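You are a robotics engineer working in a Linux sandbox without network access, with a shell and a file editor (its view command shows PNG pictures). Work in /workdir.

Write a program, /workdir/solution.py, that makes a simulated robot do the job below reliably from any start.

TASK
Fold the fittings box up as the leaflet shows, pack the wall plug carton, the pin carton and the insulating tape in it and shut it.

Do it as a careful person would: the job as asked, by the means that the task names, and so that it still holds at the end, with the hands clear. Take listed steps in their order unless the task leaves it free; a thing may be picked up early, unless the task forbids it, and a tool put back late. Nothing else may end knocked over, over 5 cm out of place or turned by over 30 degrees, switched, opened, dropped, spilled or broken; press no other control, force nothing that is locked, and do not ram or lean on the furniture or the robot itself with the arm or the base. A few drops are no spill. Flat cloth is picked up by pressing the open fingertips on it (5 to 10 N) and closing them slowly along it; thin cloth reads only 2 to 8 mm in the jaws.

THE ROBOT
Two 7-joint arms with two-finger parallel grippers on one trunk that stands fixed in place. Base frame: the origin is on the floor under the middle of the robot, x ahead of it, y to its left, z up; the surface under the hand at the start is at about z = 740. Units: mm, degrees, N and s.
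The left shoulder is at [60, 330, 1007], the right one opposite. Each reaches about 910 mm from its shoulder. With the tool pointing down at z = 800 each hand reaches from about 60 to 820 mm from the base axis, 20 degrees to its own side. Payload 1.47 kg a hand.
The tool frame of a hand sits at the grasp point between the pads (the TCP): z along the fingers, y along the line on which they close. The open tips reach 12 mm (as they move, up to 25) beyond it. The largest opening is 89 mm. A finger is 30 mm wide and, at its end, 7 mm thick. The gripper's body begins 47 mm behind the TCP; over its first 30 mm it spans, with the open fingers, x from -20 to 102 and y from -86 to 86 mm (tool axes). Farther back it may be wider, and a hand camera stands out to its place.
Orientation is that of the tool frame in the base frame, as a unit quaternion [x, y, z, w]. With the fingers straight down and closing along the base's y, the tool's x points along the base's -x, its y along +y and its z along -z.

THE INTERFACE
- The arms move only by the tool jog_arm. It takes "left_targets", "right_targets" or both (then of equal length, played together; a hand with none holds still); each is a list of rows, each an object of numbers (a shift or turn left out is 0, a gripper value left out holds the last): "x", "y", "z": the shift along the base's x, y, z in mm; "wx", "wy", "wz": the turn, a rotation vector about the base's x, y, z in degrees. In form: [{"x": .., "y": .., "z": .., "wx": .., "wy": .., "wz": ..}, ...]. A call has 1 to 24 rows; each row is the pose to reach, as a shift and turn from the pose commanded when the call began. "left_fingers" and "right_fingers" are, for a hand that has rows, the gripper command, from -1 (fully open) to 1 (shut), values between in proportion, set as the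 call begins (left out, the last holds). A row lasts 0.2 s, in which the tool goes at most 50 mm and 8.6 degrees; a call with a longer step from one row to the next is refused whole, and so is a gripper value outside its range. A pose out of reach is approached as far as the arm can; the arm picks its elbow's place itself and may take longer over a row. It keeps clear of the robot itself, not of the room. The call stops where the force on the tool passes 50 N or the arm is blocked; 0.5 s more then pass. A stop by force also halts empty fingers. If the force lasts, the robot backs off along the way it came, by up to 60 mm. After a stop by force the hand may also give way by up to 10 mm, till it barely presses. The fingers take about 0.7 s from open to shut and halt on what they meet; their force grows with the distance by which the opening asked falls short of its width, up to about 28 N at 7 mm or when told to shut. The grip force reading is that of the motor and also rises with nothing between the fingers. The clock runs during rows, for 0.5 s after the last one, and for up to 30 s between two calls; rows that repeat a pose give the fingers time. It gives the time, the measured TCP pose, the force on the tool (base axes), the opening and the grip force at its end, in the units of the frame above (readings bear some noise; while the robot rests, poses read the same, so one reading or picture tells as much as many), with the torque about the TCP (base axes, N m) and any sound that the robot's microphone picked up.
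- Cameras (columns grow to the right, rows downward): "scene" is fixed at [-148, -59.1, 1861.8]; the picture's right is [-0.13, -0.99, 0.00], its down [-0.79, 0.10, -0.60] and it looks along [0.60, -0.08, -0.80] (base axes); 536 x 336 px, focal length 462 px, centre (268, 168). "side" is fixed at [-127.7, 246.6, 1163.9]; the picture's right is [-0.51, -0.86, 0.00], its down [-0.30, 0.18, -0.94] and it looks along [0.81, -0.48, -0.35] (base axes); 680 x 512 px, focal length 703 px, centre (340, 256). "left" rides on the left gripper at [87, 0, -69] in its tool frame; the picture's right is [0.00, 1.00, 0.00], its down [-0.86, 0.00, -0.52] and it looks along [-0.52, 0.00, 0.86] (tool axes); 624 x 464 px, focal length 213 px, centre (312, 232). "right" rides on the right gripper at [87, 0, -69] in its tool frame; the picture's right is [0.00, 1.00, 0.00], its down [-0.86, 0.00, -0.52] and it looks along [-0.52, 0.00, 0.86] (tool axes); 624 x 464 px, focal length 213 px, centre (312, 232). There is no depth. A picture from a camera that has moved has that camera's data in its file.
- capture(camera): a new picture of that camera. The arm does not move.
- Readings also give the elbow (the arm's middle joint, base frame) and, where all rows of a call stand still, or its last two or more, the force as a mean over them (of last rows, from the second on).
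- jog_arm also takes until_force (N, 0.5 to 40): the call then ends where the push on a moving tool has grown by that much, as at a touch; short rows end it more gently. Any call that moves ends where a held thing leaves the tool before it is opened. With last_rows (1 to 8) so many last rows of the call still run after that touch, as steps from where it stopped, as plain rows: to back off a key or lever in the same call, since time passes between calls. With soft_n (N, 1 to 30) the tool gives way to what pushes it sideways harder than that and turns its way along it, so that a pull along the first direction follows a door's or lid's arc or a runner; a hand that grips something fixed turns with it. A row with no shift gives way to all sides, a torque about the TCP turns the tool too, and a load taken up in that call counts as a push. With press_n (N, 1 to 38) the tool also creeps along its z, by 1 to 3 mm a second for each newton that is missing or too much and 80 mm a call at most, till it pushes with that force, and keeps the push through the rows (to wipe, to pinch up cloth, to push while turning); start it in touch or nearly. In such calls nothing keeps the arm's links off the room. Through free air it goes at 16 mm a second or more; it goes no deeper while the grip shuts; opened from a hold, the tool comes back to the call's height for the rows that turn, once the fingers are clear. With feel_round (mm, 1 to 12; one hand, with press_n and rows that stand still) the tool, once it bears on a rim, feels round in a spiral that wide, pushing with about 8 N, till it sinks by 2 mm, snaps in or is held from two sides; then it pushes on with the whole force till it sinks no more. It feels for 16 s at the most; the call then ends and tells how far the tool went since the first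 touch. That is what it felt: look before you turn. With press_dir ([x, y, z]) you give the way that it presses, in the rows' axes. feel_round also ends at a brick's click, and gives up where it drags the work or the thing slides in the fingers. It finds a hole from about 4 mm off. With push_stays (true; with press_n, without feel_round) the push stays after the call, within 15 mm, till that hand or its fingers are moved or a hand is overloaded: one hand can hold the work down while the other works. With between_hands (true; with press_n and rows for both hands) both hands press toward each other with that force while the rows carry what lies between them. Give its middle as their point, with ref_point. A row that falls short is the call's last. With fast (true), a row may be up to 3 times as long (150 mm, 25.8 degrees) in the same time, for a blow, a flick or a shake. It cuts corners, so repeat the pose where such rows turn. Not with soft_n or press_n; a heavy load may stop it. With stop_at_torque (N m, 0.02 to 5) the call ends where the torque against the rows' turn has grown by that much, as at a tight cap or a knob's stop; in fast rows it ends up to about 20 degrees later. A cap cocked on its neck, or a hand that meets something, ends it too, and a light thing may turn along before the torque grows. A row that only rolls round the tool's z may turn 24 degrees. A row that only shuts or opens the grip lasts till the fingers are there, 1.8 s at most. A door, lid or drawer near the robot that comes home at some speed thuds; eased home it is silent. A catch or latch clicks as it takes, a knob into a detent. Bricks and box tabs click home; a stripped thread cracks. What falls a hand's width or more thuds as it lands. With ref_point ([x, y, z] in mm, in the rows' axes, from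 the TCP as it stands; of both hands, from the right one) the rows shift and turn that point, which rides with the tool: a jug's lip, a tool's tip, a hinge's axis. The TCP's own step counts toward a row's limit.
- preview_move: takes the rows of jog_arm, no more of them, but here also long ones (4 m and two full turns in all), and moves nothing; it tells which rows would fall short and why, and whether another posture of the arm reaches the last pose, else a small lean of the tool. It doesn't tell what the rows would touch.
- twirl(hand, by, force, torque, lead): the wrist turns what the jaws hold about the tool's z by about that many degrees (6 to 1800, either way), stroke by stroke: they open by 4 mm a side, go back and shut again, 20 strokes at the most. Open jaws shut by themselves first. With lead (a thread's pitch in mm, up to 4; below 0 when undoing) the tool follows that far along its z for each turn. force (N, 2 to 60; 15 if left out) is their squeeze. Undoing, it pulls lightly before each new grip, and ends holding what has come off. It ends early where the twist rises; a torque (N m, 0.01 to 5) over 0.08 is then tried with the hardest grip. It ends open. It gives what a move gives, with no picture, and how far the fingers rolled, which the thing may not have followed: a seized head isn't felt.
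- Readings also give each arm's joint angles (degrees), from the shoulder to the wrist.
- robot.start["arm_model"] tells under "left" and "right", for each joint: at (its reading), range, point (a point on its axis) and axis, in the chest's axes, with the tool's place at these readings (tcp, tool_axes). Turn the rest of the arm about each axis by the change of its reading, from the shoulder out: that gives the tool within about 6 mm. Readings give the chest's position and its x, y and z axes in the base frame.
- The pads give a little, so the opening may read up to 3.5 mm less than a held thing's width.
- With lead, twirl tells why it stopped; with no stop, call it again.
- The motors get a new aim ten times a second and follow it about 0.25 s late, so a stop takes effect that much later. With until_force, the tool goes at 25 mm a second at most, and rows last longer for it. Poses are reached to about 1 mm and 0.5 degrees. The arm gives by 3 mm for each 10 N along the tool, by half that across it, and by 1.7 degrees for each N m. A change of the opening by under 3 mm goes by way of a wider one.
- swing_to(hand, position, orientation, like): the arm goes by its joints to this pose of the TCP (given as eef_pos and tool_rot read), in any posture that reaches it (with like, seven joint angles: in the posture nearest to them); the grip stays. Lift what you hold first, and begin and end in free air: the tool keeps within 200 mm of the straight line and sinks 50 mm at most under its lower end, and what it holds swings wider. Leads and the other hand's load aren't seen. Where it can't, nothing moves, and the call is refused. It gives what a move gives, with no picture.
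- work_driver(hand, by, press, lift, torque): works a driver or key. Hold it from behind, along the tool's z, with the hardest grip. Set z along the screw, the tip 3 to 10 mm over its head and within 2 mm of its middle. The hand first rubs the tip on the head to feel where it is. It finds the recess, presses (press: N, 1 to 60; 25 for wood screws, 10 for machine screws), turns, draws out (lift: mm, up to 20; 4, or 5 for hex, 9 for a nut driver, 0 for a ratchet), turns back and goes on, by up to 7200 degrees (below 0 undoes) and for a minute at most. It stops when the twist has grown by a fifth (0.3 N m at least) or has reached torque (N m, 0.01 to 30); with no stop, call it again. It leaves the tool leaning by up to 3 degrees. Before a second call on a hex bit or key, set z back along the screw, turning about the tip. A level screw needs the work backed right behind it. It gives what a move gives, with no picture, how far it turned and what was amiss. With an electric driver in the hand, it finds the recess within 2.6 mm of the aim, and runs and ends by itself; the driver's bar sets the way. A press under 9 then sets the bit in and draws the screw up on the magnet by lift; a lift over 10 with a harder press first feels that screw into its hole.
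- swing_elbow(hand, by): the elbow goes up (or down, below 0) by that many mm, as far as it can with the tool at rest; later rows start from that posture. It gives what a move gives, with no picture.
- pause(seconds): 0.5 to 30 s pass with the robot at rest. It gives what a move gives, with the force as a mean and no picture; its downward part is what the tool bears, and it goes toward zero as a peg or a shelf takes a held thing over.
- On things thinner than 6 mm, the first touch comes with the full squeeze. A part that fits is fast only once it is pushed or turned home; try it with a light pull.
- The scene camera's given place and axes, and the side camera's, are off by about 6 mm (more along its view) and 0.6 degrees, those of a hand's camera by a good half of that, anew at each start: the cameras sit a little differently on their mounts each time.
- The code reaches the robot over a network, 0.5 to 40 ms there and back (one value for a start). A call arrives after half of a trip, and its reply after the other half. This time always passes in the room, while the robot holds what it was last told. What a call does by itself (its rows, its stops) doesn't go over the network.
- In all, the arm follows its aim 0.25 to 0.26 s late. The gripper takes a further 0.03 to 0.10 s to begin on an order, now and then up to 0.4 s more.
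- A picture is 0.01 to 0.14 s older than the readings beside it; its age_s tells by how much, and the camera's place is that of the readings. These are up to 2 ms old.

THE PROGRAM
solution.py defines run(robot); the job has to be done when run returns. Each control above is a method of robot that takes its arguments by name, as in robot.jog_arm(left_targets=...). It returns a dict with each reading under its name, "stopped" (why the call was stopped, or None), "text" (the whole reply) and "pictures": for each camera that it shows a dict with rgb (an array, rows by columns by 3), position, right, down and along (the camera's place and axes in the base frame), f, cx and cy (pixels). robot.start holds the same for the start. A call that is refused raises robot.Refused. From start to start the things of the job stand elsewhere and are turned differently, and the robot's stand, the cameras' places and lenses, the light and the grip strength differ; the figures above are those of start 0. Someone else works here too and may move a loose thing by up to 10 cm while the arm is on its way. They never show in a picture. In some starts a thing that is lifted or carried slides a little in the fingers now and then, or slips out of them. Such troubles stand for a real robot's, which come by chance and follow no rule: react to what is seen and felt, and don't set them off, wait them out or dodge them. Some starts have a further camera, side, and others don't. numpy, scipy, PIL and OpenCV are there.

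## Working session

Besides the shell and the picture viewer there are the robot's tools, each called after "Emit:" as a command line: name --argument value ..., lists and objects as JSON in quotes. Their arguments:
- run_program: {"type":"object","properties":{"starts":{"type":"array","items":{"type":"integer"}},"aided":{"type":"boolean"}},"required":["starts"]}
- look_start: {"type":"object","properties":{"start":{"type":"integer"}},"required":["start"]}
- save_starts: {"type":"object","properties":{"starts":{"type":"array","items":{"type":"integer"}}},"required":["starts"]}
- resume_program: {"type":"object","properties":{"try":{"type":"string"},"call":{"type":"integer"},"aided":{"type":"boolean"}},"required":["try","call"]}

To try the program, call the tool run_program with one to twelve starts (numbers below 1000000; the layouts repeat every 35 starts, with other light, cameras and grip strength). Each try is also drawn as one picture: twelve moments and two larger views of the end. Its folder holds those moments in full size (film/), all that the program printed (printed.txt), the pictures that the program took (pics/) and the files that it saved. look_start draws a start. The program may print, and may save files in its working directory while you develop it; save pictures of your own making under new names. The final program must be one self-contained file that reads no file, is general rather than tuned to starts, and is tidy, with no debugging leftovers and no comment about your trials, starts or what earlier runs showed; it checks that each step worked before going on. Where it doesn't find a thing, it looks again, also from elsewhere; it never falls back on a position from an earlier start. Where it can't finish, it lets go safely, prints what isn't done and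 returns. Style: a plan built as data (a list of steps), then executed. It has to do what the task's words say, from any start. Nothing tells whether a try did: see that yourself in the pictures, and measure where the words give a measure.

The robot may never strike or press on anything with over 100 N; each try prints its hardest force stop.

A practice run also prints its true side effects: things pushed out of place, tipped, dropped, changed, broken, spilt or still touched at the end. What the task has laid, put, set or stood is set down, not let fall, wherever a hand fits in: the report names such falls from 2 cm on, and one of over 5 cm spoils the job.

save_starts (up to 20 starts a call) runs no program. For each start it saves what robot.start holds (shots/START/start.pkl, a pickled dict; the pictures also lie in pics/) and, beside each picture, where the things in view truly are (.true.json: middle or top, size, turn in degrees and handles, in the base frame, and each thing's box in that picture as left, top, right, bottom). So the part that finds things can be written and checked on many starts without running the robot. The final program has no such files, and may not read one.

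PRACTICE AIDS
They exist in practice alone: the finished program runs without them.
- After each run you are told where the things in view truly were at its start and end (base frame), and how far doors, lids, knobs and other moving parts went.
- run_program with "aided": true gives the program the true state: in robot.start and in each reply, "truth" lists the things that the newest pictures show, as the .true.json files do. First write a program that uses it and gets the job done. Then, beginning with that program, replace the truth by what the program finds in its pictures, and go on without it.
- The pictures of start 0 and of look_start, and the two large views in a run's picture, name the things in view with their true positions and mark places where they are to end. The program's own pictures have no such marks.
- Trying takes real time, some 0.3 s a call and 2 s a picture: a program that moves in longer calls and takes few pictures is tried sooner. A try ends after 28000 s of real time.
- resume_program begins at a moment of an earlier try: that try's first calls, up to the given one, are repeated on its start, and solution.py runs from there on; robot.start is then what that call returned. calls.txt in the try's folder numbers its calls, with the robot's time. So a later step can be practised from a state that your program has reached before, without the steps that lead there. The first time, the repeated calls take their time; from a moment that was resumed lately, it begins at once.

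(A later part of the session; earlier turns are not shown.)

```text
truly, parts that move: fittings box right front ear turns from 90 (shut) to 0 (open) degrees: -0 at the start, -0 to 165.3 on the way, 89.4 at the end; fittings box right inner wall turns from 90 (shut) to 0 (open) degrees: -0 at the start, -0 to 106.5 on the way, 86.8 at the end; fittings box right wall top turns from 90 (shut) to 0 (open) degrees: -0 at the start, -0 to 102.7 on the way, 92.4 at the end; fittings box right outer wall turns from 90 (shut) to 0 (open) degrees: -0 at the start, -1.6 to 90.7 on the way, 89.5 at the end; fittings box left front ear turns from 90 (shut) to 0 (open) degrees: -0 at the start, -0 to 164.8 on the way, 89.4 at the end; fittings box front wall turns from 90 (shut) to 0 (open) degrees: 0 at the start, -0.7 to 89.7 on the way, 87.2 at the end; fittings box right back ear turns from 90 (shut) to 0 (open) degrees: 0 at the start, -0.4 to 172 on the way, 89.4 at the end; fittings box left outer wall turns from 90 (shut) to 0 (open) degrees: -0 at the start, -0.1 to 90.5 on the way, 89.5 at the end
END BW=92? FW=87? LLG=94? L=91? RLG=94 TF=88? | [1 0 1] 0 tilt 0

start 3012: the program ran to its end; ended at 607 s after 327 calls; force stops 0; side effects: none; picture: runs/081_start3012/film.png
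truly, at the start (base frame, mm): fittings box middle [584.0, 12.0, 741.0], turned -91.0 degrees; wall plug carton middle [789.0, 210.0, 749.0], turned 81.0 degrees; fittings box inside top [588.0, 12.0, 742.0], turned -91.0 degrees; pin carton middle [793.0, -242.0, 748.0], turned -41.0 degrees; insulating tape middle [672.0, 275.0, 748.0], turned 79.0 degrees; fittings box right front ear middle [510.0, -86.0, 741.0], turned to -0.0 degrees (shut 90.0, open 0.0); fittings box right wall top middle [582.0, -123.0, 741.0], turned to -0.0 degrees (shut 90.0, open 0.0); fittings box left inner wall middle [586.0, 175.0, 741.0], turned to -0.0 degrees (shut 90.0, open 0.0); fittings box right outer wall middle [582.0, -95.0, 741.0], turned to -0.0 degrees (shut 90.0, open 0.0); fittings box right inner wall middle [582.0, -151.0, 741.0], turned to -0.0 degrees (shut 90.0, open 0.0); fittings box front wall middle [510.0, 13.0, 741.0], turned to 0.0 degrees (shut 90.0, open 0.0); fittings box left front ear middle [513.0, 112.0, 741.0], turned to -0.0 degrees (shut 90.0, open 0.0); fittings box left wall top middle [586.0, 147.0, 741.0], turned to -0.0 degrees (shut 90.0, open 0.0); fittings box left outer wall middle [585.0, 119.0, 741.0], turned to -0.0 degrees (shut 90.0, open 0.0); fittings box right back ear middle [655.0, -88.0, 741.0], turned to 0.0 degrees (shut 90.0, open 0.0); fittings box left back ear middle [658.0, 110.0, 741.0], turned to 0.0 degrees (shut 90.0, open 0.0)
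truly, at the end (base frame, mm): fittings box middle [559.0, -6.0, 741.0], turned -86.0 degrees; wall plug carton middle [560.0, 25.0, 751.0], turned 5.0 degrees; fittings box inside top [563.0, -6.0, 742.0], turned -86.0 degrees; pin carton middle [565.0, -39.0, 750.0], turned 5.0 degrees; insulating tape middle [566.0, 18.0, 768.0], turned 80.0 degrees; wide washer middle [560.0, -403.0, 759.0], turned 0.0 degrees; wide washer middle [560.0, -458.0, 759.0], turned 0.0 degrees; wide washer middle [560.0, -513.0, 759.0], turned 0.0 degrees; washer holder middle [560.0, -485.0, 751.0], turned -90.0 degrees; wide washer middle [560.0, -568.0, 759.0], turned 0.0 degrees; dome nut middle [560.0, -650.0, 748.0], turned 0.0 degrees; shelf bracket middle [699.0, -395.0, 780.0], turned -86.0 degrees; dome nut middle [560.0, -697.0, 748.0], turned 25.0 degrees; fittings box right wall top middle [564.0, -84.0, 793.0], turned to 94.1 degrees (shut 90.0, open 0.0); fittings box right front ear middle [536.0, -86.0, 766.0], turned to 89.4 degrees (shut 90.0, open 0.0); fittings box left wall top middle [553.0, 73.0, 793.0], turned to 93.9 degrees (shut 90.0, open 0.0)
truly, parts that move: fittings box right front ear turns from 90 (shut) to 0 (open) degrees: -0 at the start, -0 to 162.1 on the way, 89.4 at the end; fittings box right wall top turns from 90 (shut) to 0 (open) degrees: -0 at the start, -0 to 102.9 on the way, 94.1 at the end; fittings box left inner wall turns from 90 (shut) to 0 (open) degrees: -0 at the start, -0 to 106.9 on the way, 85.3 at the end; fittings box right outer wall turns from 90 (shut) to 0 (open) degrees: -0 at the start, -1.8 to 90.7 on the way, 89.5 at the end; fittings box right inner wall turns from 90 (shut) to 0 (open) degrees: -0 at the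 start, -0 to 105.7 on the way, 85.1 at the end; fittings box front wall turns from 90 (shut) to 0 (open) degrees: 0 at the start, -0.6 to 90 on the way, 87.7 at the end; fittings box left front ear turns from 90 (shut) to 0 (open) degrees: -0 at the start, -0 to 161.4 on the way, 89.4 at the end; fittings box left wall top turns from 90 (shut) to 0 (open) degrees: -0 at the start, -0 to 103.5 on the way, 93.9 at the end
END BW=92? FW=88? LLG=96? L=91? RLG=96? TF=88? | [-1 -1  1] -1 tilt 0

start 3031: the program ran to its end; ended at 576 s after 315 calls; force stops 0; side effects: none; picture: runs/081_start3031/film.png
truly, at the start (base frame, mm): fittings box middle [596.0, -26.0, 741.0], turned -90.0 degrees; wall plug carton middle [745.0, 224.0, 749.0], turned 44.0 degrees; fittings box inside top [600.0, -26.0, 742.0], turned -90.0 degrees; pin carton middle [730.0, -273.0, 748.0], turned -117.0 degrees; insulating tape middle [637.0, 209.0, 748.0], turned 174.0 degrees; fittings box left front ear middle [523.0, 73.0, 741.0], turned to -0.0 degrees (shut 90.0, open 0.0); fittings box left inner wall middle [596.0, 137.0, 741.0], turned to -0.0 degrees (shut 90.0, open 0.0); fittings box left wall top middle [596.0, 109.0, 741.0], turned to -0.0 degrees (shut 90.0, open 0.0); fittings box left outer wall middle [596.0, 81.0, 741.0], turned to -0.0 degrees (shut 90.0, open 0.0); fittings box front wall middle [521.0, -26.0, 741.0], turned to 0.0 degrees (shut 90.0, open 0.0); fittings box right front ear middle [523.0, -125.0, 741.0], turned to -0.0 degrees (shut 90.0, open 0.0); fittings box right wall top middle [595.0, -161.0, 741.0], turned to -0.0 degrees (shut 90.0, open 0.0); fittings box right inner wall middle [595.0, -189.0, 741.0], turned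 to -0.0 degrees (shut 90.0, open 0.0); fittings box left back ear middle [669.0, 73.0, 741.0], turned to 0.0 degrees (shut 90.0, open 0.0); fittings box right outer wall middle [595.0, -133.0, 741.0], turned to -0.0 degrees (shut 90.0, open 0.0); fittings box back wall middle [670.0, -26.0, 741.0], turned to -0.0 degrees (shut 90.0, open 0.0)
truly, at the end (base frame, mm): fittings box middle [557.0, -7.0, 741.0], turned -86.0 degrees; wall plug carton middle [557.0, 25.0, 751.0], turned 4.0 degrees; fittings box inside top [561.0, -6.0, 742.0], turned -86.0 degrees; pin carton middle [564.0, -41.0, 750.0], turned 4.0 degrees; insulating tape middle [563.0, 13.0, 768.0], turned -150.0 degrees; wide washer middle [560.0, -403.0, 759.0], turned 0.0 degrees; wide washer middle [560.0, -458.0, 759.0], turned 0.0 degrees; wide washer middle [560.0, -513.0, 759.0], turned 0.0 degrees; washer holder middle [560.0, -485.0, 751.0], turned -90.0 degrees; wide washer middle [560.0, -568.0, 759.0], turned 0.0 degrees; dome nut middle [560.0, -650.0, 748.0], turned 0.0 degrees; shelf bracket middle [699.0, -395.0, 780.0], turned -86.0 degrees; fittings box right wall top middle [562.0, -85.0, 793.0], turned to 92.8 degrees (shut 90.0, open 0.0); dome nut middle [560.0, -697.0, 748.0], turned 25.0 degrees; fittings box right front ear middle [533.0, -87.0, 767.0], turned to 89.4 degrees (shut 90.0, open 0.0); fittings box left wall top middle [551.0, 72.0, 793.0], turned to 95.1 degrees (shut 90.0, open 0.0)
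truly, parts that move: fittings box left front ear turns from 90 (shut) to 0 (open) degrees: -0 at the start, -0 to 160.5 on the way, 89.4 at the end; fittings box left inner wall turns from 90 (shut) to 0 (open) degrees: -0 at the start, -0 to 106.7 on the way, 84 at the end; fittings box left wall top turns from 90 (shut) to 0 (open) degrees: -0 at the start, -0 to 102.1 on the way, 95.1 at the end; fittings box left outer wall turns from 90 (shut) to 0 (open) degrees: -0 at the start, -0 to 90.9 on the way, 89.5 at the end; fittings box front wall turns from 90 (shut) to 0 (open) degrees: 0 at the start, -1.1 to 89.7 on the way, 86.2 at the end; fittings box right front ear turns from 90 (shut) to 0 (open) degrees: -0 at the start, -0 to 155.7 on the way, 89.4 at the end; fittings box right wall top turns from 90 (shut) to 0 (open) degrees: -0 at the start, -0.1 to 103 on the way, 92.8 at the end; fittings box right inner wall turns from 90 (shut) to 0 (open) degrees: -0 at the start, -0 to 107.7 on the way, 86.4 at the end
END BW=92? FW=86? LLG=96? L=91? RLG=94? TF=88? | [-1 -1  1] -0 tilt 0

start 3011: the program ran to its end; ended at 594 s after 324 calls; force stops 0; side effects: none; picture: runs/081_start3011/film.png
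truly, at the start (base frame, mm): fittings box middle [575.0, -197.0, 741.0], turned -43.0 degrees; wall plug carton middle [474.0, 30.0, 749.0], turned -161.0 degrees; fittings box inside top [578.0, -194.0, 742.0], turned -43.0 degrees; pin carton middle [877.0, -255.0, 748.0], turned 26.0 degrees; insulating tape middle [569.0, 96.0, 748.0], turned 166.0 degrees; fittings box left front ear middle [453.0, -181.0, 741.0], turned to -0.0 degrees (shut 90.0, open 0.0); fittings box front wall middle [524.0, -250.0, 741.0], turned to -0.0 degrees (shut 90.0, open 0.0); fittings box left inner wall middle [457.0, -85.0, 741.0], turned to -0.0 degrees (shut 90.0, open 0.0); fittings box left outer wall middle [497.0, -123.0, 741.0], turned to -0.0 degrees (shut 90.0, open 0.0); fittings box left wall top middle [477.0, -104.0, 741.0], turned to -0.0 degrees (shut 90.0, open 0.0); fittings box left lid wing middle [611.0, -25.0, 741.0], turned to 0.0 degrees (shut 90.0, open 0.0); fittings box left back ear middle [553.0, -76.0, 741.0], turned to 0.0 degrees (shut 90.0, open 0.0); fittings box right front ear middle [597.0, -318.0, 741.0], turned to -0.0 degrees (shut 90.0, open 0.0); fittings box right outer wall middle [653.0, -270.0, 741.0], turned to -0.0 degrees (shut 90.0, open 0.0); fittings box back wall middle [626.0, -142.0, 741.0], turned to -0.0 degrees (shut 90.0, open 0.0); fittings box right wall top middle [673.0, -290.0, 741.0], turned to -0.0 degrees (shut 90.0, open 0.0)
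truly, at the end (base frame, mm): fittings box middle [493.0, -78.0, 741.0], turned -74.0 degrees; wall plug carton middle [489.0, -49.0, 751.0], turned -164.0 degrees; fittings box inside top [496.0, -77.0, 742.0], turned -74.0 degrees; pin carton middle [506.0, -109.0, 750.0], turned 15.0 degrees; insulating tape middle [495.0, -56.0, 768.0], turned 169.0 degrees; fittings box right wall top middle [515.0, -154.0, 793.0], turned to 94.5 degrees (shut 90.0, open 0.0); fittings box right front ear middle [487.0, -162.0, 766.0], turned to 89.4 degrees (shut 90.0, open 0.0); fittings box right outer wall middle [516.0, -156.0, 767.0], turned to 89.5 degrees (shut 90.0, open 0.0); fittings box right lid wing middle [512.0, -146.0, 772.0], turned to 96.6 degrees (shut 90.0, open 0.0); fittings box right inner wall middle [514.0, -151.0, 767.0], turned to 84.7 degrees (shut 90.0, open 0.0); fittings box right back ear middle [541.0, -146.0, 765.0], turned to 89.4 degrees (shut 90.0, open 0.0); fittings box front wall middle [445.0, -92.0, 767.0], turned to 87.0 degrees (shut 90.0, open 0.0); fittings box tuck flap middle [448.0, -92.0, 766.0], turned to 88.5 degrees (shut 90.0, open 0.0); fittings box lid middle [492.0, -78.0, 791.0], turned to 91.0 degrees (shut 90.0, open 0.0)
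truly, parts that move: fittings box left front ear turns from 90 (shut) to 0 (open) degrees: -0 at the start, -0 to 164.1 on the way, 89.4 at the end; fittings box front wall turns from 90 (shut) to 0 (open) degrees: -0 at the start, -1.1 to 89.9 on the way, 87 at the end; fittings box left inner wall turns from 90 (shut) to 0 (open) degrees: -0 at the start, -0 to 106.9 on the way, 83.9 at the end; fittings box left outer wall turns from 90 (shut) to 0 (open) degrees: -0 at the start, -0 to 90.6 on the way, 89.5 at the end; fittings box left wall top turns from 90 (shut) to 0 (open) degrees: -0 at the start, -0 to 103.2 on the way, 95.3 at the end; fittings box left lid wing turns from 90 (shut) to 0 (open) degrees: 0 at the start, -1 to 162.4 on the way, 93.8 at the end; fittings box left back ear turns from 90 (shut) to 0 (open) degrees: 0 at the start, 0 to 158.3 on the way, 89.4 at the end; fittings box right front ear turns from 90 (shut) to 0 (open) degrees: -0 at the start, -0 to 161.6 on the way, 89.4 at the end
END BW=92? FW=87 LLG=94? L=91 RLG=97 TF=88 | [-1  0  1] -0 tilt 0

start 3019: the program ran to its end; ended at 572 s after 326 calls; force stops 0; side effects: none; picture: runs/081_start3019/film.png
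truly, at the start (base frame, mm): fittings box middle [527.0, -83.0, 741.0], turned -84.0 degrees; wall plug carton middle [575.0, 154.0, 749.0], turned 127.0 degrees; fittings box inside top [531.0, -82.0, 742.0], turned -84.0 degrees; pin carton middle [837.0, -288.0, 748.0], turned 122.0 degrees; insulating tape middle [513.0, 270.0, 748.0], turned -80.0 degrees; fittings box right front ear middle [466.0, -189.0, 741.0], turned to -0.0 degrees (shut 90.0, open 0.0); fittings box front wall middle [454.0, -91.0, 741.0], turned to 0.0 degrees (shut 90.0, open 0.0); fittings box right outer wall middle [539.0, -189.0, 741.0], turned to -0.0 degrees (shut 90.0, open 0.0); fittings box right wall top middle [542.0, -217.0, 741.0], turned to -0.0 degrees (shut 90.0, open 0.0); fittings box right inner wall middle [545.0, -245.0, 741.0], turned to -0.0 degrees (shut 90.0, open 0.0); fittings box right back ear middle [611.0, -173.0, 741.0], turned to 0.0 degrees (shut 90.0, open 0.0); fittings box left front ear middle [444.0, 8.0, 741.0], turned to -0.0 degrees (shut 90.0, open 0.0); fittings box back wall middle [601.0, -75.0, 741.0], turned to -0.0 degrees (shut 90.0, open 0.0); fittings box left inner wall middle [509.0, 79.0, 741.0], turned to -0.0 degrees (shut 90.0, open 0.0); fittings box left wall top middle [512.0, 52.0, 741.0], turned to -0.0 degrees (shut 90.0, open 0.0); fittings box left outer wall middle [515.0, 24.0, 741.0], turned to -0.0 degrees (shut 90.0, open 0.0)
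truly, at the end (base frame, mm): fittings box middle [476.0, -62.0, 741.0], turned -69.0 degrees; wall plug carton middle [468.0, -32.0, 751.0], turned 21.0 degrees; fittings box inside top [480.0, -60.0, 742.0], turned -69.0 degrees; pin carton middle [492.0, -89.0, 750.0], turned -159.0 degrees; insulating tape middle [477.0, -38.0, 768.0], turned -74.0 degrees; fittings box right wall top middle [504.0, -135.0, 793.0], turned to 94.4 degrees (shut 90.0, open 0.0); fittings box right front ear middle [477.0, -146.0, 767.0], turned to 89.4 degrees (shut 90.0, open 0.0); fittings box right outer wall middle [505.0, -137.0, 767.0], turned to 89.5 degrees (shut 90.0, open 0.0); fittings box right lid wing middle [501.0, -128.0, 772.0], turned to 95.1 degrees (shut 90.0, open 0.0); fittings box right inner wall middle [503.0, -133.0, 767.0], turned to 84.8 degrees (shut 90.0, open 0.0); fittings box right back ear middle [530.0, -125.0, 765.0], turned to 89.4 degrees (shut 90.0, open 0.0); fittings box front wall middle [429.0, -80.0, 767.0], turned to 86.5 degrees (shut 90.0, open 0.0); fittings box tuck flap middle [432.0, -78.0, 766.0], turned to 88.5 degrees (shut 90.0, open 0.0); fittings box lid middle [476.0, -62.0, 791.0], turned to 91.0 degrees (shut 90.0, open 0.0)
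truly, parts that move: fittings box right front ear turns from 90 (shut) to 0 (open) degrees: -0 at the start, -0 to 165.6 on the way, 89.4 at the end; fittings box front wall turns from 90 (shut) to 0 (open) degrees: 0 at the start, -0.6 to 90 on the way, 86.5 at the end; fittings box right outer wall turns from 90 (shut) to 0 (open) degrees: -0 at the start, -1.6 to 90.7 on the way, 89.5 at the end; fittings box right wall top turns from 90 (shut) to 0 (open) degrees: -0 at the start, -0 to 102.8 on the way, 94.4 at the end; fittings box right inner wall turns from 90 (shut) to 0 (open) degrees: -0 at the start, -0 to 106.7 on the way, 84.8 at the end; fittings box right back ear turns from 90 (shut) to 0 (open) degrees: 0 at the start, -0.3 to 172 on the way, 89.4 at the end; fittings box left front ear turns from 90 (shut) to 0 (open) degrees: -0 at the start, -0 to 167.1 on the way, 89.4 at the end; fittings box back wall turns from 90 (shut) to 0 (open) degrees: -0 at the start, -0 to 140.8 on the way, 91.5 at the end
END BW=92? FW=86 LLG=96? L=91 RLG=95 TF=88 | [ 1 -2  1] 1 tilt 0
```

```bash
cd /workdir; python3 w/an.py 081 2>&1 | tail -60; tail -40 runs/081_start3093/log.txt
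```

```text
081_start2103: <5> Pr168 | 2016
081_start2113: <2> swing wanted [ 82. 3. -53. 117. -15. 99. 156.] got [ 66 2 -38 117 -16 100 156] | <4> [56] stleft-tool 0.0 0.0 | <4> look_for [63] insulating tape True insu [0. 0.8] 0 z8 t0 | <9> Pl181 | <19> Pr192 | 2267
081_start3011: 2078
081_start3012: <5> Pr164 | 2088
081_start3019: <5> swing wanted [ 6. 2. -41. 173. 109. 77. -84.] got [ -6 2 -30 173 108 77 -84] | <13> REFUSED swing_to it found no way there; nothing moved | <16> look_for [223] pin carton True pin [-0.9 1.8] 0 z8 t0 | <16> take [223] right tilt 10 0 [525. 105.] False 0.1 pin [-0.9 1.8] 0 z8 t0 | <17> shift [255] insu seen 6 true 2 dz -0 tilt 0 | 2135
081_start3023: <4> [56] stleft-tool 0.1 0.1 | <4> look_for [63] insulating tape True insu [-0.9 -0.2] 0 z8 t0 | <9> Pl191 | 1935
081_start3030: <5> Pr174 | <15> swing wanted [ 5. -2. 4. 115. 0. 52. -0.] got [ -7 -3 15 115 1 51 0] | <15> look_for [202] wall plug carton True wall [-0.9 2. ] 1 z9 t0 | <15> take [202] right tilt 10 180 [465. 185.] False 0.0 wall [-0.9 2. ] 1 z9 t0 | <16> shift [234] pin seen 4 true -1 dz -6 tilt 0 | <17> shift [255] insu seen 4 true 0 dz -4 tilt 0 | 2096
081_start3031: <5> Pr166 | <16> shift [223] pin seen 5 true 2 dz -4 tilt 0 | <17> swing wanted [ -36. 3. 46. 113. -9. 56. -148.] got [ -24 3 33 113 -8 56 -148] | 2179
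081_start3065: <4> swing wanted [ 53. -1. -39. 131. 115. 12. -123.] got [ 38 0 -24 131 115 12 -124] | <5> Pr172 | 2141
081_start3093: <9> Pl185 | <19> Pr263 | <20> FAILED the right arm fell short [-35 53 39 99 14 83 133] [114 82 -47 98 88 -50 84] BW=86 FW=86? LLG=97 RLG=96 TF=101 | [0 0 1] -0 tilt 0
   posture right [[3, -28, -14, 132, -7, 75, -7], [43, 34, 11, 79, -6, 68, -154]] cost 67
   see [203] found 0.76 moved [ 2.7 -0.7] 0.3 fw 87 bw 85 lid 0 : BW=86? FW=86? | [-1  0  1] -0 tilt 0
== 15 pack the wall plug carton [203] t=373 real=649 BW=86? FW=86? | [-1  0  1] -0 tilt 0
   posture left [[-109, 49, 135, 105, -34, 111, 25], [-109, -51, 47, 139, 45, 83, 80]] cost 120
   shift [214] wall seen 0 true 1 dz 0 tilt 0
   take [214] left tilt 10 180 [ 65. 405.] True 43.3 wall [1.4 0.5] -0 z9 t0
   see [217] found 0.85 moved [-2.5  0.5] -0.9 fw 86 bw 86 lid 0 : BW=86 FW=86 | [1 0 1] 1 tilt 0
   shift [217] wall seen 1 true 1 dz 0 tilt 0
   set_down [222] [136.  92.] True wall [ 0.6 -1.2] -1 z11 t0
   see [225] found 0.94 moved [ 0.4 -0.8] 0.5 fw 88 bw 86 lid -0 : BW=86 FW=86 | [0 1 1] 0 tilt 0
== 16 pack the pin carton [226] t=411 real=686 BW=86 FW=86 | [0 1 1] 0 tilt 0
   shift [235] pin  seen 0 true -1 dz 0 tilt 0
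   take [235] left tilt 42 -75 [607. 346.] True 63.8 pin  [-0.7  1.4] -0 z9 t0
   set_down [240] [425. 245.] True pin  [-2.4  0.9] -0 z8 t0
   shift [250] pin  seen 2 true 0 dz 0 tilt 0
   take [250] left tilt 10 0 [425. 245.] True 36.2 pin  [ 0.3 -0.1] -0 z9 t0
   see [253] found 0.88 moved [-0.5  2.2] -0.3 fw 86 bw 82 lid 0 : BW=86 FW=86 | [ 1 -1  1] 0 tilt 0
   shift [253] pin  seen 1 true 1 dz 0 tilt 0
   set_down [258] [116.  36.] True pin  [ 0.9 -1.4] -0 z10 t0
   see [261] found 0.95 moved [ 0.1 -1.2] 0.3 fw 88 bw 86 lid -0 : BW=86 FW=86 | [0 1 1] 0 tilt 0
== 17 pack the insulating tape [262] t=481 real=753 BW=86 FW=86 | [0 1 1] 0 tilt 0
   shift [271] insu seen 0 true -1 dz -0 tilt 0
   take [271] left tilt 10 135 [345. 305.] True 50.5 insu [-0.8 -0. ] 0 z8 t0
   see [274] found 0.89 moved [-0.2  2.2] -0.3 fw 86 bw 86 lid 0 : BW=86 FW=86 | [ 1 -1  1] 0 tilt 0
   shift [274] insu seen 0 true -2 dz -2 tilt 0
   set_down [279] [140.  83.] True insu [0.7 0.8] 0 z28 t0
   see [282] found 0.93 moved [ 0.3 -1.9] 0.2 fw 87 bw 86 lid -1 : BW=86 FW=86 | [0 1 1] 0 tilt 0
== 18 fold the right wing in [283] t=515 real=781 BW=86 FW=86 | [0 1 1] 0 tilt 0
   posture right [[51, -44, 2, 155, 49, 14, -52], [100, -49, -67, 155, -124, 9, 77]] cost 64
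   see [291] found 0.89 moved [0.3 0.5] 0.1 fw 88 bw 86 lid -1 : BW=86 FW=86? | [0 1 1] 0 tilt 0
   see [301] found 0.86 moved [-0.4  2.1] 0.1 fw 84 bw 86 lid 1 : BW=86 FW=86? RLG=96 | [ 1 -2  1] -0 tilt 0
   folded right wing True 7.6 1.4 90
== 19 fold the left wing in [304] t=550 real=819 BW=86? FW=86? RLG=96 | [ 1 -2  1] -0 tilt 0
   posture right [[15, -51, 24, 147, 71, 41, -65], [46, 31, 8, 70, 0, 80, 165]] cost 263
   see [312] found 0.90 moved [ 1.5 -3.1] 0.5 fw 87 bw 85 lid 2 : BW=86 FW=86? RLG=96 | [-1  1  1] -1 tilt 0
   see [322] found 0.91 moved [ 0. -0.] 0.8 fw 86 bw 86 lid 0 : BW=86 FW=86? LLG=97 RLG=96 | [-1 -1  1] -0 tilt 0
   folded left wing True 8.1 2.0 95
== 20 fold the tuck [322] t=586 real=863 BW=86 FW=86? LLG=97 RLG=96 | [-1 -1  1] -0 tilt 0
   posture left [[51, -45, -46, 130, -31, 85, 17], [-36, 64, 35, 56, 8, 119, 133]] cost 76
FAILED the right arm fell short [-35  53  39  99  14  83 133] [114  82 -47  98  88 -50  84] BW=86 FW=86? LLG=97 RLG=96 TF=101 | [0 0 1] -0 tilt 0
```

```bash
cd /workdir; wc -l w/p1.py w/p2.py w/p3.py w/p4.py; cat w/p2.py
```

```text
  171 w/p1.py
  284 w/p2.py
  389 w/p3.py
  964 w/p4.py
 1808 total

# ---------------------------------------------------------------- arms

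HOME = {hand: Pose((390, -410 * SIDE[hand], TOP + 290), lean(0, 0, 0)) for hand in HANDS}
DETOUR = 45         # the penalty for one more swing


class Arm:
    """One arm's kinematics, for many postures (rows of joint angles) at a time."""

    HAND = np.array([(*WRIST, 55), (0, 0, -190, 45), (0, 0, -140, 48), (0, -24, -105, 32), (0, 24, -105, 32),
                     (0, -24, -75, 30), (0, 24, -75, 30), (93, 0, -84, 28), (0, 0, 0, 20)], float)
    RADII = np.r_[[78] * 4, [48] * 4, 70, HAND[:, 3]]
    LINKS = 11          # so many of the balls belong to the arm and wrist, the rest to the hand

    def __init__(self, model, chest):
        self.zero, self.limits = np.radians(model['at']), np.radians(model['range'])
        self.points, self.axes = chest(model['point']), np.array([chest.R @ unit(a) for a in model['axis']])
        self.tool = chest * Pose(model['tcp'], np.array(model['tool_axes']).T)
        self.shoulder = self.points[1]
        self.cross = [np.cross(np.eye(3), a) for a in self.axes]

    def chain(self, q):
        R, t = np.tile(np.eye(3), (len(q), 1, 1)), np.zeros((len(q), 3))
        points, axes = [], []
        for i, K in enumerate(self.cross):
            points.append(R @ self.points[i] + t)
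            axes.append(R @ self.axes[i])
            d = (q[:, i] - self.zero[i])[:, None, None]
            R = R @ (np.eye(3) + np.sin(d) * K + (1 - np.cos(d)) * (K @ K))
            t = points[-1] - R @ self.points[i]
        return R @ self.tool.p + t, R @ self.tool.R, np.stack(points, 1), np.stack(axes, 1)

    def pose(self, q):
        p, R = self.chain(q[None])[:2]
        return Pose(p[0], R[0])

    def follow(self, q, goal, rounds=4, stride=0.25):
        """The least joint motion toward a pose, as the robot makes it, and the miss in mm."""
        for k in range(rounds + 1):
            p, R, points, axes = self.chain(q)
            miss = np.c_[(goal.p - p) / 200, Rotation.from_matrix(goal.R @ R.transpose(0, 2, 1)).as_rotvec()]
            if k == rounds:
                return q, 200 * np.linalg.norm(miss, axis=1)
            Jt = np.concatenate([np.cross(axes, p[:, None] - points) / 200, axes], 2)
            dq = (Jt @ np.linalg.solve(Jt.transpose(0, 2, 1) @ Jt + 0.001 * np.eye(6), miss[..., None]))[..., 0]
            q = q + dq * np.minimum(1, stride / (np.abs(dq).max(1, keepdims=True) + 1e-9))

    def postures(self, pose):
        """A spread of postures that reach a pose."""
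        bearing = bearing_of(pose(WRIST) - self.shoulder) * self.axes[0, 2]
        seeds = [(bearing - 0.8 * swing, lift, swing, 115, fore, bend, roll) for swing in range(-100, 101, 25)
                 for lift in (-25, 35) for fore, bend in ((0, 70), (90, 50), (-90, 50), (0, -50)) for roll in (-90, 90)]
        q, miss = self.follow(np.radians(seeds), pose, 30, 0.4)
        q = (q + math.pi) % math.tau - math.pi
        q = q[(miss < 1) & (self.leeway(q) > 4)]
        return q[np.unique(np.round(q / 0.25), axis=0, return_index=True)[1]]

    @staticmethod
    def fingers(width):
        """Balls (middle and radius, in the tool's axes) round the fingers and their links."""
        y, z = width / 2, reach_of(width)
        knuckle, bend = vec(y + 9, z - 46), vec(*(np.interp(width, (0, WIDE), r) for r in ((48, 82), (-36, -68))))
        balls = [(x, y + 5, z - back, 11) for x in (-8, 8) for back in (7, 20, 33)]
        balls += [(x, *(knuckle + (bend - knuckle) * t), 13) for x in (-7, 7) for t in (0, 0.25, 0.5, 0.75, 1)]
        return np.vstack([balls, balls * vec(1, -1, 1, 1)])

    def stretch(self, pose):
        return np.linalg.norm(pose(WRIST) - self.shoulder)

    def within_reach(self, pose):
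        """A pose, drawn level toward the shoulder if the arm would be nearly straight there."""
        out = pose(WRIST) - self.shoulder
        excess = np.linalg.norm(out[:2]) - math.sqrt(670 ** 2 - out[2] ** 2)
        return pose + -max(excess, 0) * unit(out * (1, 1, 0))

    def leeway(self, q):
        return np.degrees(np.minimum(q - self.limits[:, 0], self.limits[:, 1] - q)).min(1)

    def balls(self, q):
        """The middles of the balls that stand for the arm and the hand."""
        p, R, points, axes = self.chain(q)
        shoulder, elbow, wrist = points[:, 1], points[:, 3], points[:, 5]
        forearm = axes[:, 4] * np.sign(np.sum(axes[:, 4] * (wrist - elbow), 1, keepdims=True))
        links = [shoulder + (elbow - shoulder) * t for t in (0, 0.33, 0.66, 1)] + [wrist - forearm * d for d in (270, 200, 135, 70, 0)]
        return np.concatenate([np.stack(links, 1), p[:, None] + self.HAND[:, :3] @ R.transpose(0, 2, 1)], 1)


class Rig:
    """The robot's two arms: moves by absolute poses, and postures chosen for the work ahead."""

    def __init__(self, robot):
        self.robot, self.last = robot, robot.start
        chest = Pose(robot.start['chest position'], np.array(robot.start['chest axes']).T)
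        self.arm = {h: Arm(robot.start['arm_model'][h], chest) for h in HANDS}
        self.aimed = {h: self.at(h) for h in HANDS}
        self.solids = {}        # name: (pose, low corner, high corner) of what the arms must clear
        self.card = {}          # the same for the box, which they may pass more closely
        self.clicks = 0

    def call(self, control, **arguments):
        reply = getattr(self.robot, control)(**arguments)
        if 'time' in reply:
            self.last = reply
            self.clicks += 'click' in reply['text']
        return reply

    def at(self, hand):
        return Pose(self.last[hand + '_eef_pos'], Rotation.from_quat(self.last[hand + '_tool_rot']).as_matrix())

    def joints(self, hand):
        return np.radians([self.last[hand + '_joint angles']])

    def force(self, hand):
        return np.array(self.last.get(hand + '_mean force', self.last[hand + '_ft_force']))

    def width(self, hand):
        return self.last[hand + '_gripper_width']

    def picture(self, camera):
        return self.call('capture', camera=camera)['pictures'][camera]

    def bulk(self):
        """Balls (middle and radius) round all of both arms, fingers included."""
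        balls = []
        for hand, arm in self.arm.items():
            fingers = arm.fingers(self.width(hand))
            balls += [np.c_[arm.balls(self.joints(hand))[0], arm.RADII + 6][:-1], np.c_[self.at(hand)(fingers[:, :3]), fingers[:, 3]]]
        return np.vstack(balls)

    def wait(self, seconds):
        self.call('pause', seconds=seconds)

    def lags(self, hand):
        return max(gap(self.at(hand), self.aimed[hand])) > 6 + np.linalg.norm(self.force(hand))

    def move(self, ways, widths=None, step=40.0, turn=8.0, **options):
        """Takes the hands through their poses together. Returns why it was stopped, if it was."""
        ways = {h: [way] if isinstance(way, Pose) else list(way) for h, way in ways.items()}
        goals = [{h: way[min(i, len(way) - 1)] for h, way in ways.items()} for i in range(max(map(len, ways.values())))]
        options.update({h + '_fingers': float(np.clip(1 - 2 * w / WIDE, -1, 1)) for h, w in (widths or {}).items()})
        for _ in range(40):
            rows, before = [], self.aimed
            for goal in goals:
                n = max(steps_between(before[h], goal[h], step, turn) for h in ways)
                rows += [{h: mix(before[h], goal[h], k / n) for h in ways} for k in range(1, n + 1)]
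                before = goal
            rows, goals = rows[:24], rows[24:]
            for h in ways:
                shifts = (np.r_[row[h].p - self.aimed[h].p, np.degrees(turn_between(self.aimed[h], row[h]))] for row in rows)
                options[h + '_targets'] = [dict(zip(('x', 'y', 'z', 'wx', 'wy', 'wz'), map(float, s))) for s in shifts]
            held = {h: self.width(h) for h in ways if not widths}
            stopped = self.call('jog_arm', **options)['stopped']
            if stopped:
                self.wait(0.5)
                self.aimed.update({h: self.at(h) for h in ways})
                if 'left the tool' not in stopped or any(self.width(h) < width - 15 for h, width in held.items()):
                    return stopped
                off = [sum(far + 3 * angle for far, angle in (gap(self.aimed[h], row[h]) for h in ways)) for row in rows]
                goals = rows[min(int(np.argmin(off)) + 1, len(rows) - 1):] + goals
                continue
            self.aimed.update(rows[-1])
            if any(map(self.lags, ways)):
                self.wait(1)
            for h in filter(self.lags, ways):
                self.aimed[h] = self.at(h)
                return f'the {h} arm fell short'
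            if not goals:
                return None
        return 'stopped again and again'

    def both(self, ways, widths=None, **options):
        stopped = self.move(ways, widths, **options)
        if stopped:
            raise Failed(stopped)

    def go(self, hand, way, width=None, **options):
        self.both({hand: way}, None if width is None else {hand: width}, **options)

    def retreat(self, hand, *way):
        """A move off into free air, which may end a little short."""
        stopped = self.move({hand: way})
        if stopped and ('fell short' not in stopped or gap(self.aimed[hand], way[-1])[0] > 35):
            raise Failed(stopped)

    def grip(self, hand, width):
        self.go(hand, self.aimed[hand], width)

    def let_go(self, hand, width):
        self.move({hand: self.aimed[hand]}, {hand: width})
        self.aimed[hand] = self.at(hand)

    def crowding(self, hand, q, beside=None, whole=False):
        """A penalty for each posture whose links (or hand too) come near the room or the other arm."""
        arm, other = self.arm[hand], self.arm[OTHER[hand]]
        n = None if whole else arm.LINKS
        balls, radii = arm.balls(q)[:, :n], arm.RADII[:n]
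        theirs = other.balls(self.joints(OTHER[hand]) if beside is None else beside[None])[0]
        room = (np.linalg.norm(balls[:, :, None] - theirs, axis=3) - other.RADII).min(2)
        for solids, allowance in ((self.solids, 0), (self.card, 15)):
            for pose, low, high in solids.values():
                room = np.minimum(room, box_distance(pose.inv()(balls), low, high) + allowance)
        room[:, 7:] = np.minimum(room[:, 7:], box_distance(balls[:, 7:] - arm.shoulder, vec(-50, -50, -300), vec(50, 50, 50)))
        return np.maximum(0, 50 - (room - radii).min(1)) ** 2 / 25

    def rate(self, hand, q, way, beside=None):
        """How badly each posture would fare along a way, and the posture in which it would end."""
        arm = self.arm[hand]
        worst = np.zeros((4, len(q)))
        askew = 12 * np.abs(q[:, 1] * np.sin(q[:, 2])) + 8 * (np.abs(q[:, 2]) > 2) + 20 * np.maximum(0, -0.6 - q[:, 1] * np.cos(q[:, 2]))
        askew += 70 * (q[:, 5] < -0.4)
        for a, b in zip(way, way[1:] + way[-1:]):
            n = steps_between(a, b, 48, 8)
            far, angle = gap(a, b)
            for k in range(1, n + 1):
                before, (q, miss) = q, arm.follow(q, mix(a, b, k / n), 3)
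                speed = np.degrees(np.abs(q - before)).max(1) * 8 / max(angle / n, far / n / 6, 2)
                worst = np.maximum(worst, [30 * np.maximum(0, miss - 1.5), np.maximum(0, 22 - arm.leeway(q)) ** 2 / 8,
                                           np.maximum(0, speed - 14) ** 2 / 15, self.crowding(hand, q, beside)])
        return worst.sum(0) + askew + 40 * (q[:, 5] < -0.4), q

    def ease(self, hand, way, beside=None):
        """How badly the best posture would fare along a way; `beside` is a posture of the other arm."""
        q = self.arm[hand].postures(way[0])
        return min(self.rate(hand, q, way, beside)[0].min(), 500) if len(q) else 500

    def swing_penalty(self, hand, start, end):
        """A penalty for each swing from a posture to another."""
        arm = self.arm[hand]
        first, last = arm.chain(start)[0], arm.chain(end)[0]
        floor, worst = np.minimum(first[:, 2], last[:, 2]) - 25, 0
        for t in np.linspace(0.1, 0.9, 13):
            between = start + (end - start) * t
            p = arm.chain(between)[0]
            astray = np.linalg.norm(p - first - (last - first) * t, axis=1)
            crowding = self.crowding(hand, between, whole=True)
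            worst = np.maximum(worst, crowding + sum(np.maximum(0, excess) for excess in (2 * crowding - 40, floor - p[:, 2], astray - 130)))
        return worst + 2 * np.abs(end - start).max(1)

    def entries(self, hand, way, partner):
        """The best (penalty, postures) options for swinging to the start of a way, directly or by a stop in free air."""
        arm, now = self.arm[hand], self.joints(hand)
        q = np.vstack([arm.postures(way[0]), arm.follow(now, way[0], 20)[0]])
        stops = np.vstack([arm.postures(pose) for pose in (HOME[hand], self.at(hand) + 130 * Z, way[0] + 130 * Z)])
        stops = stops[(stops[:, 5] > -0.4) & (arm.leeway(stops) > 15)]
        detours = DETOUR + self.swing_penalty(hand, now, stops)
        near = np.argsort(detours)[:40]
        stops, detours = np.vstack([now, stops[near]]), np.r_[0, detours[near]]
        swings = detours[:, None] + self.swing_penalty(hand, stops.repeat(len(q), 0), np.tile(q, (len(stops), 1))).reshape(len(stops), -1)
        costs, ends = self.rate(hand, q, way)
        costs += swings.min(0)
        options = []
        for i in np.argsort(costs)[:8]:
            stop = swings[:, i].argmin()
            hindrance = sum(self.ease(OTHER[hand], theirs, ends[i]) for theirs in partner) / max(len(partner), 1)
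            options.append((costs[i] + hindrance, [stops[stop], q[i]] if stop else [q[i]]))
        return best_few(options, 8)

    def swing(self, hand, pose, q):
        stopped = self.call('swing_to', hand=hand, position=pose.p.tolist(), like=np.degrees(q).tolist(),
                            orientation=Rotation.from_matrix(pose.R).as_quat().tolist())['stopped']
        self.aimed[hand] = self.at(hand) if stopped else pose
        if stopped:
            raise Failed(stopped)

    def enter(self, hand, way, partner=()):
        """Swings the arm through free air to the first pose of a way, in a posture that suits all of it
        and leaves room for the ways that the other arm is to go next."""
        options = self.entries(hand, way, partner)
        for cost, (*stops, q) in options:
            if cost > min(options[0][0] + 60, 400):
                break
            try:
                for stop in stops:
                    self.swing(hand, self.arm[hand].pose(stop), stop)
                return self.swing(hand, way[0], q)
            except self.robot.Refused:
                continue
        raise Failed(f'the {hand} arm finds no way to its work')

    def rest(self, *hands):
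        for hand in hands:
            if gap(self.aimed[hand], HOME[hand])[0] > 20:
                self.enter(hand, [HOME[hand]])
```

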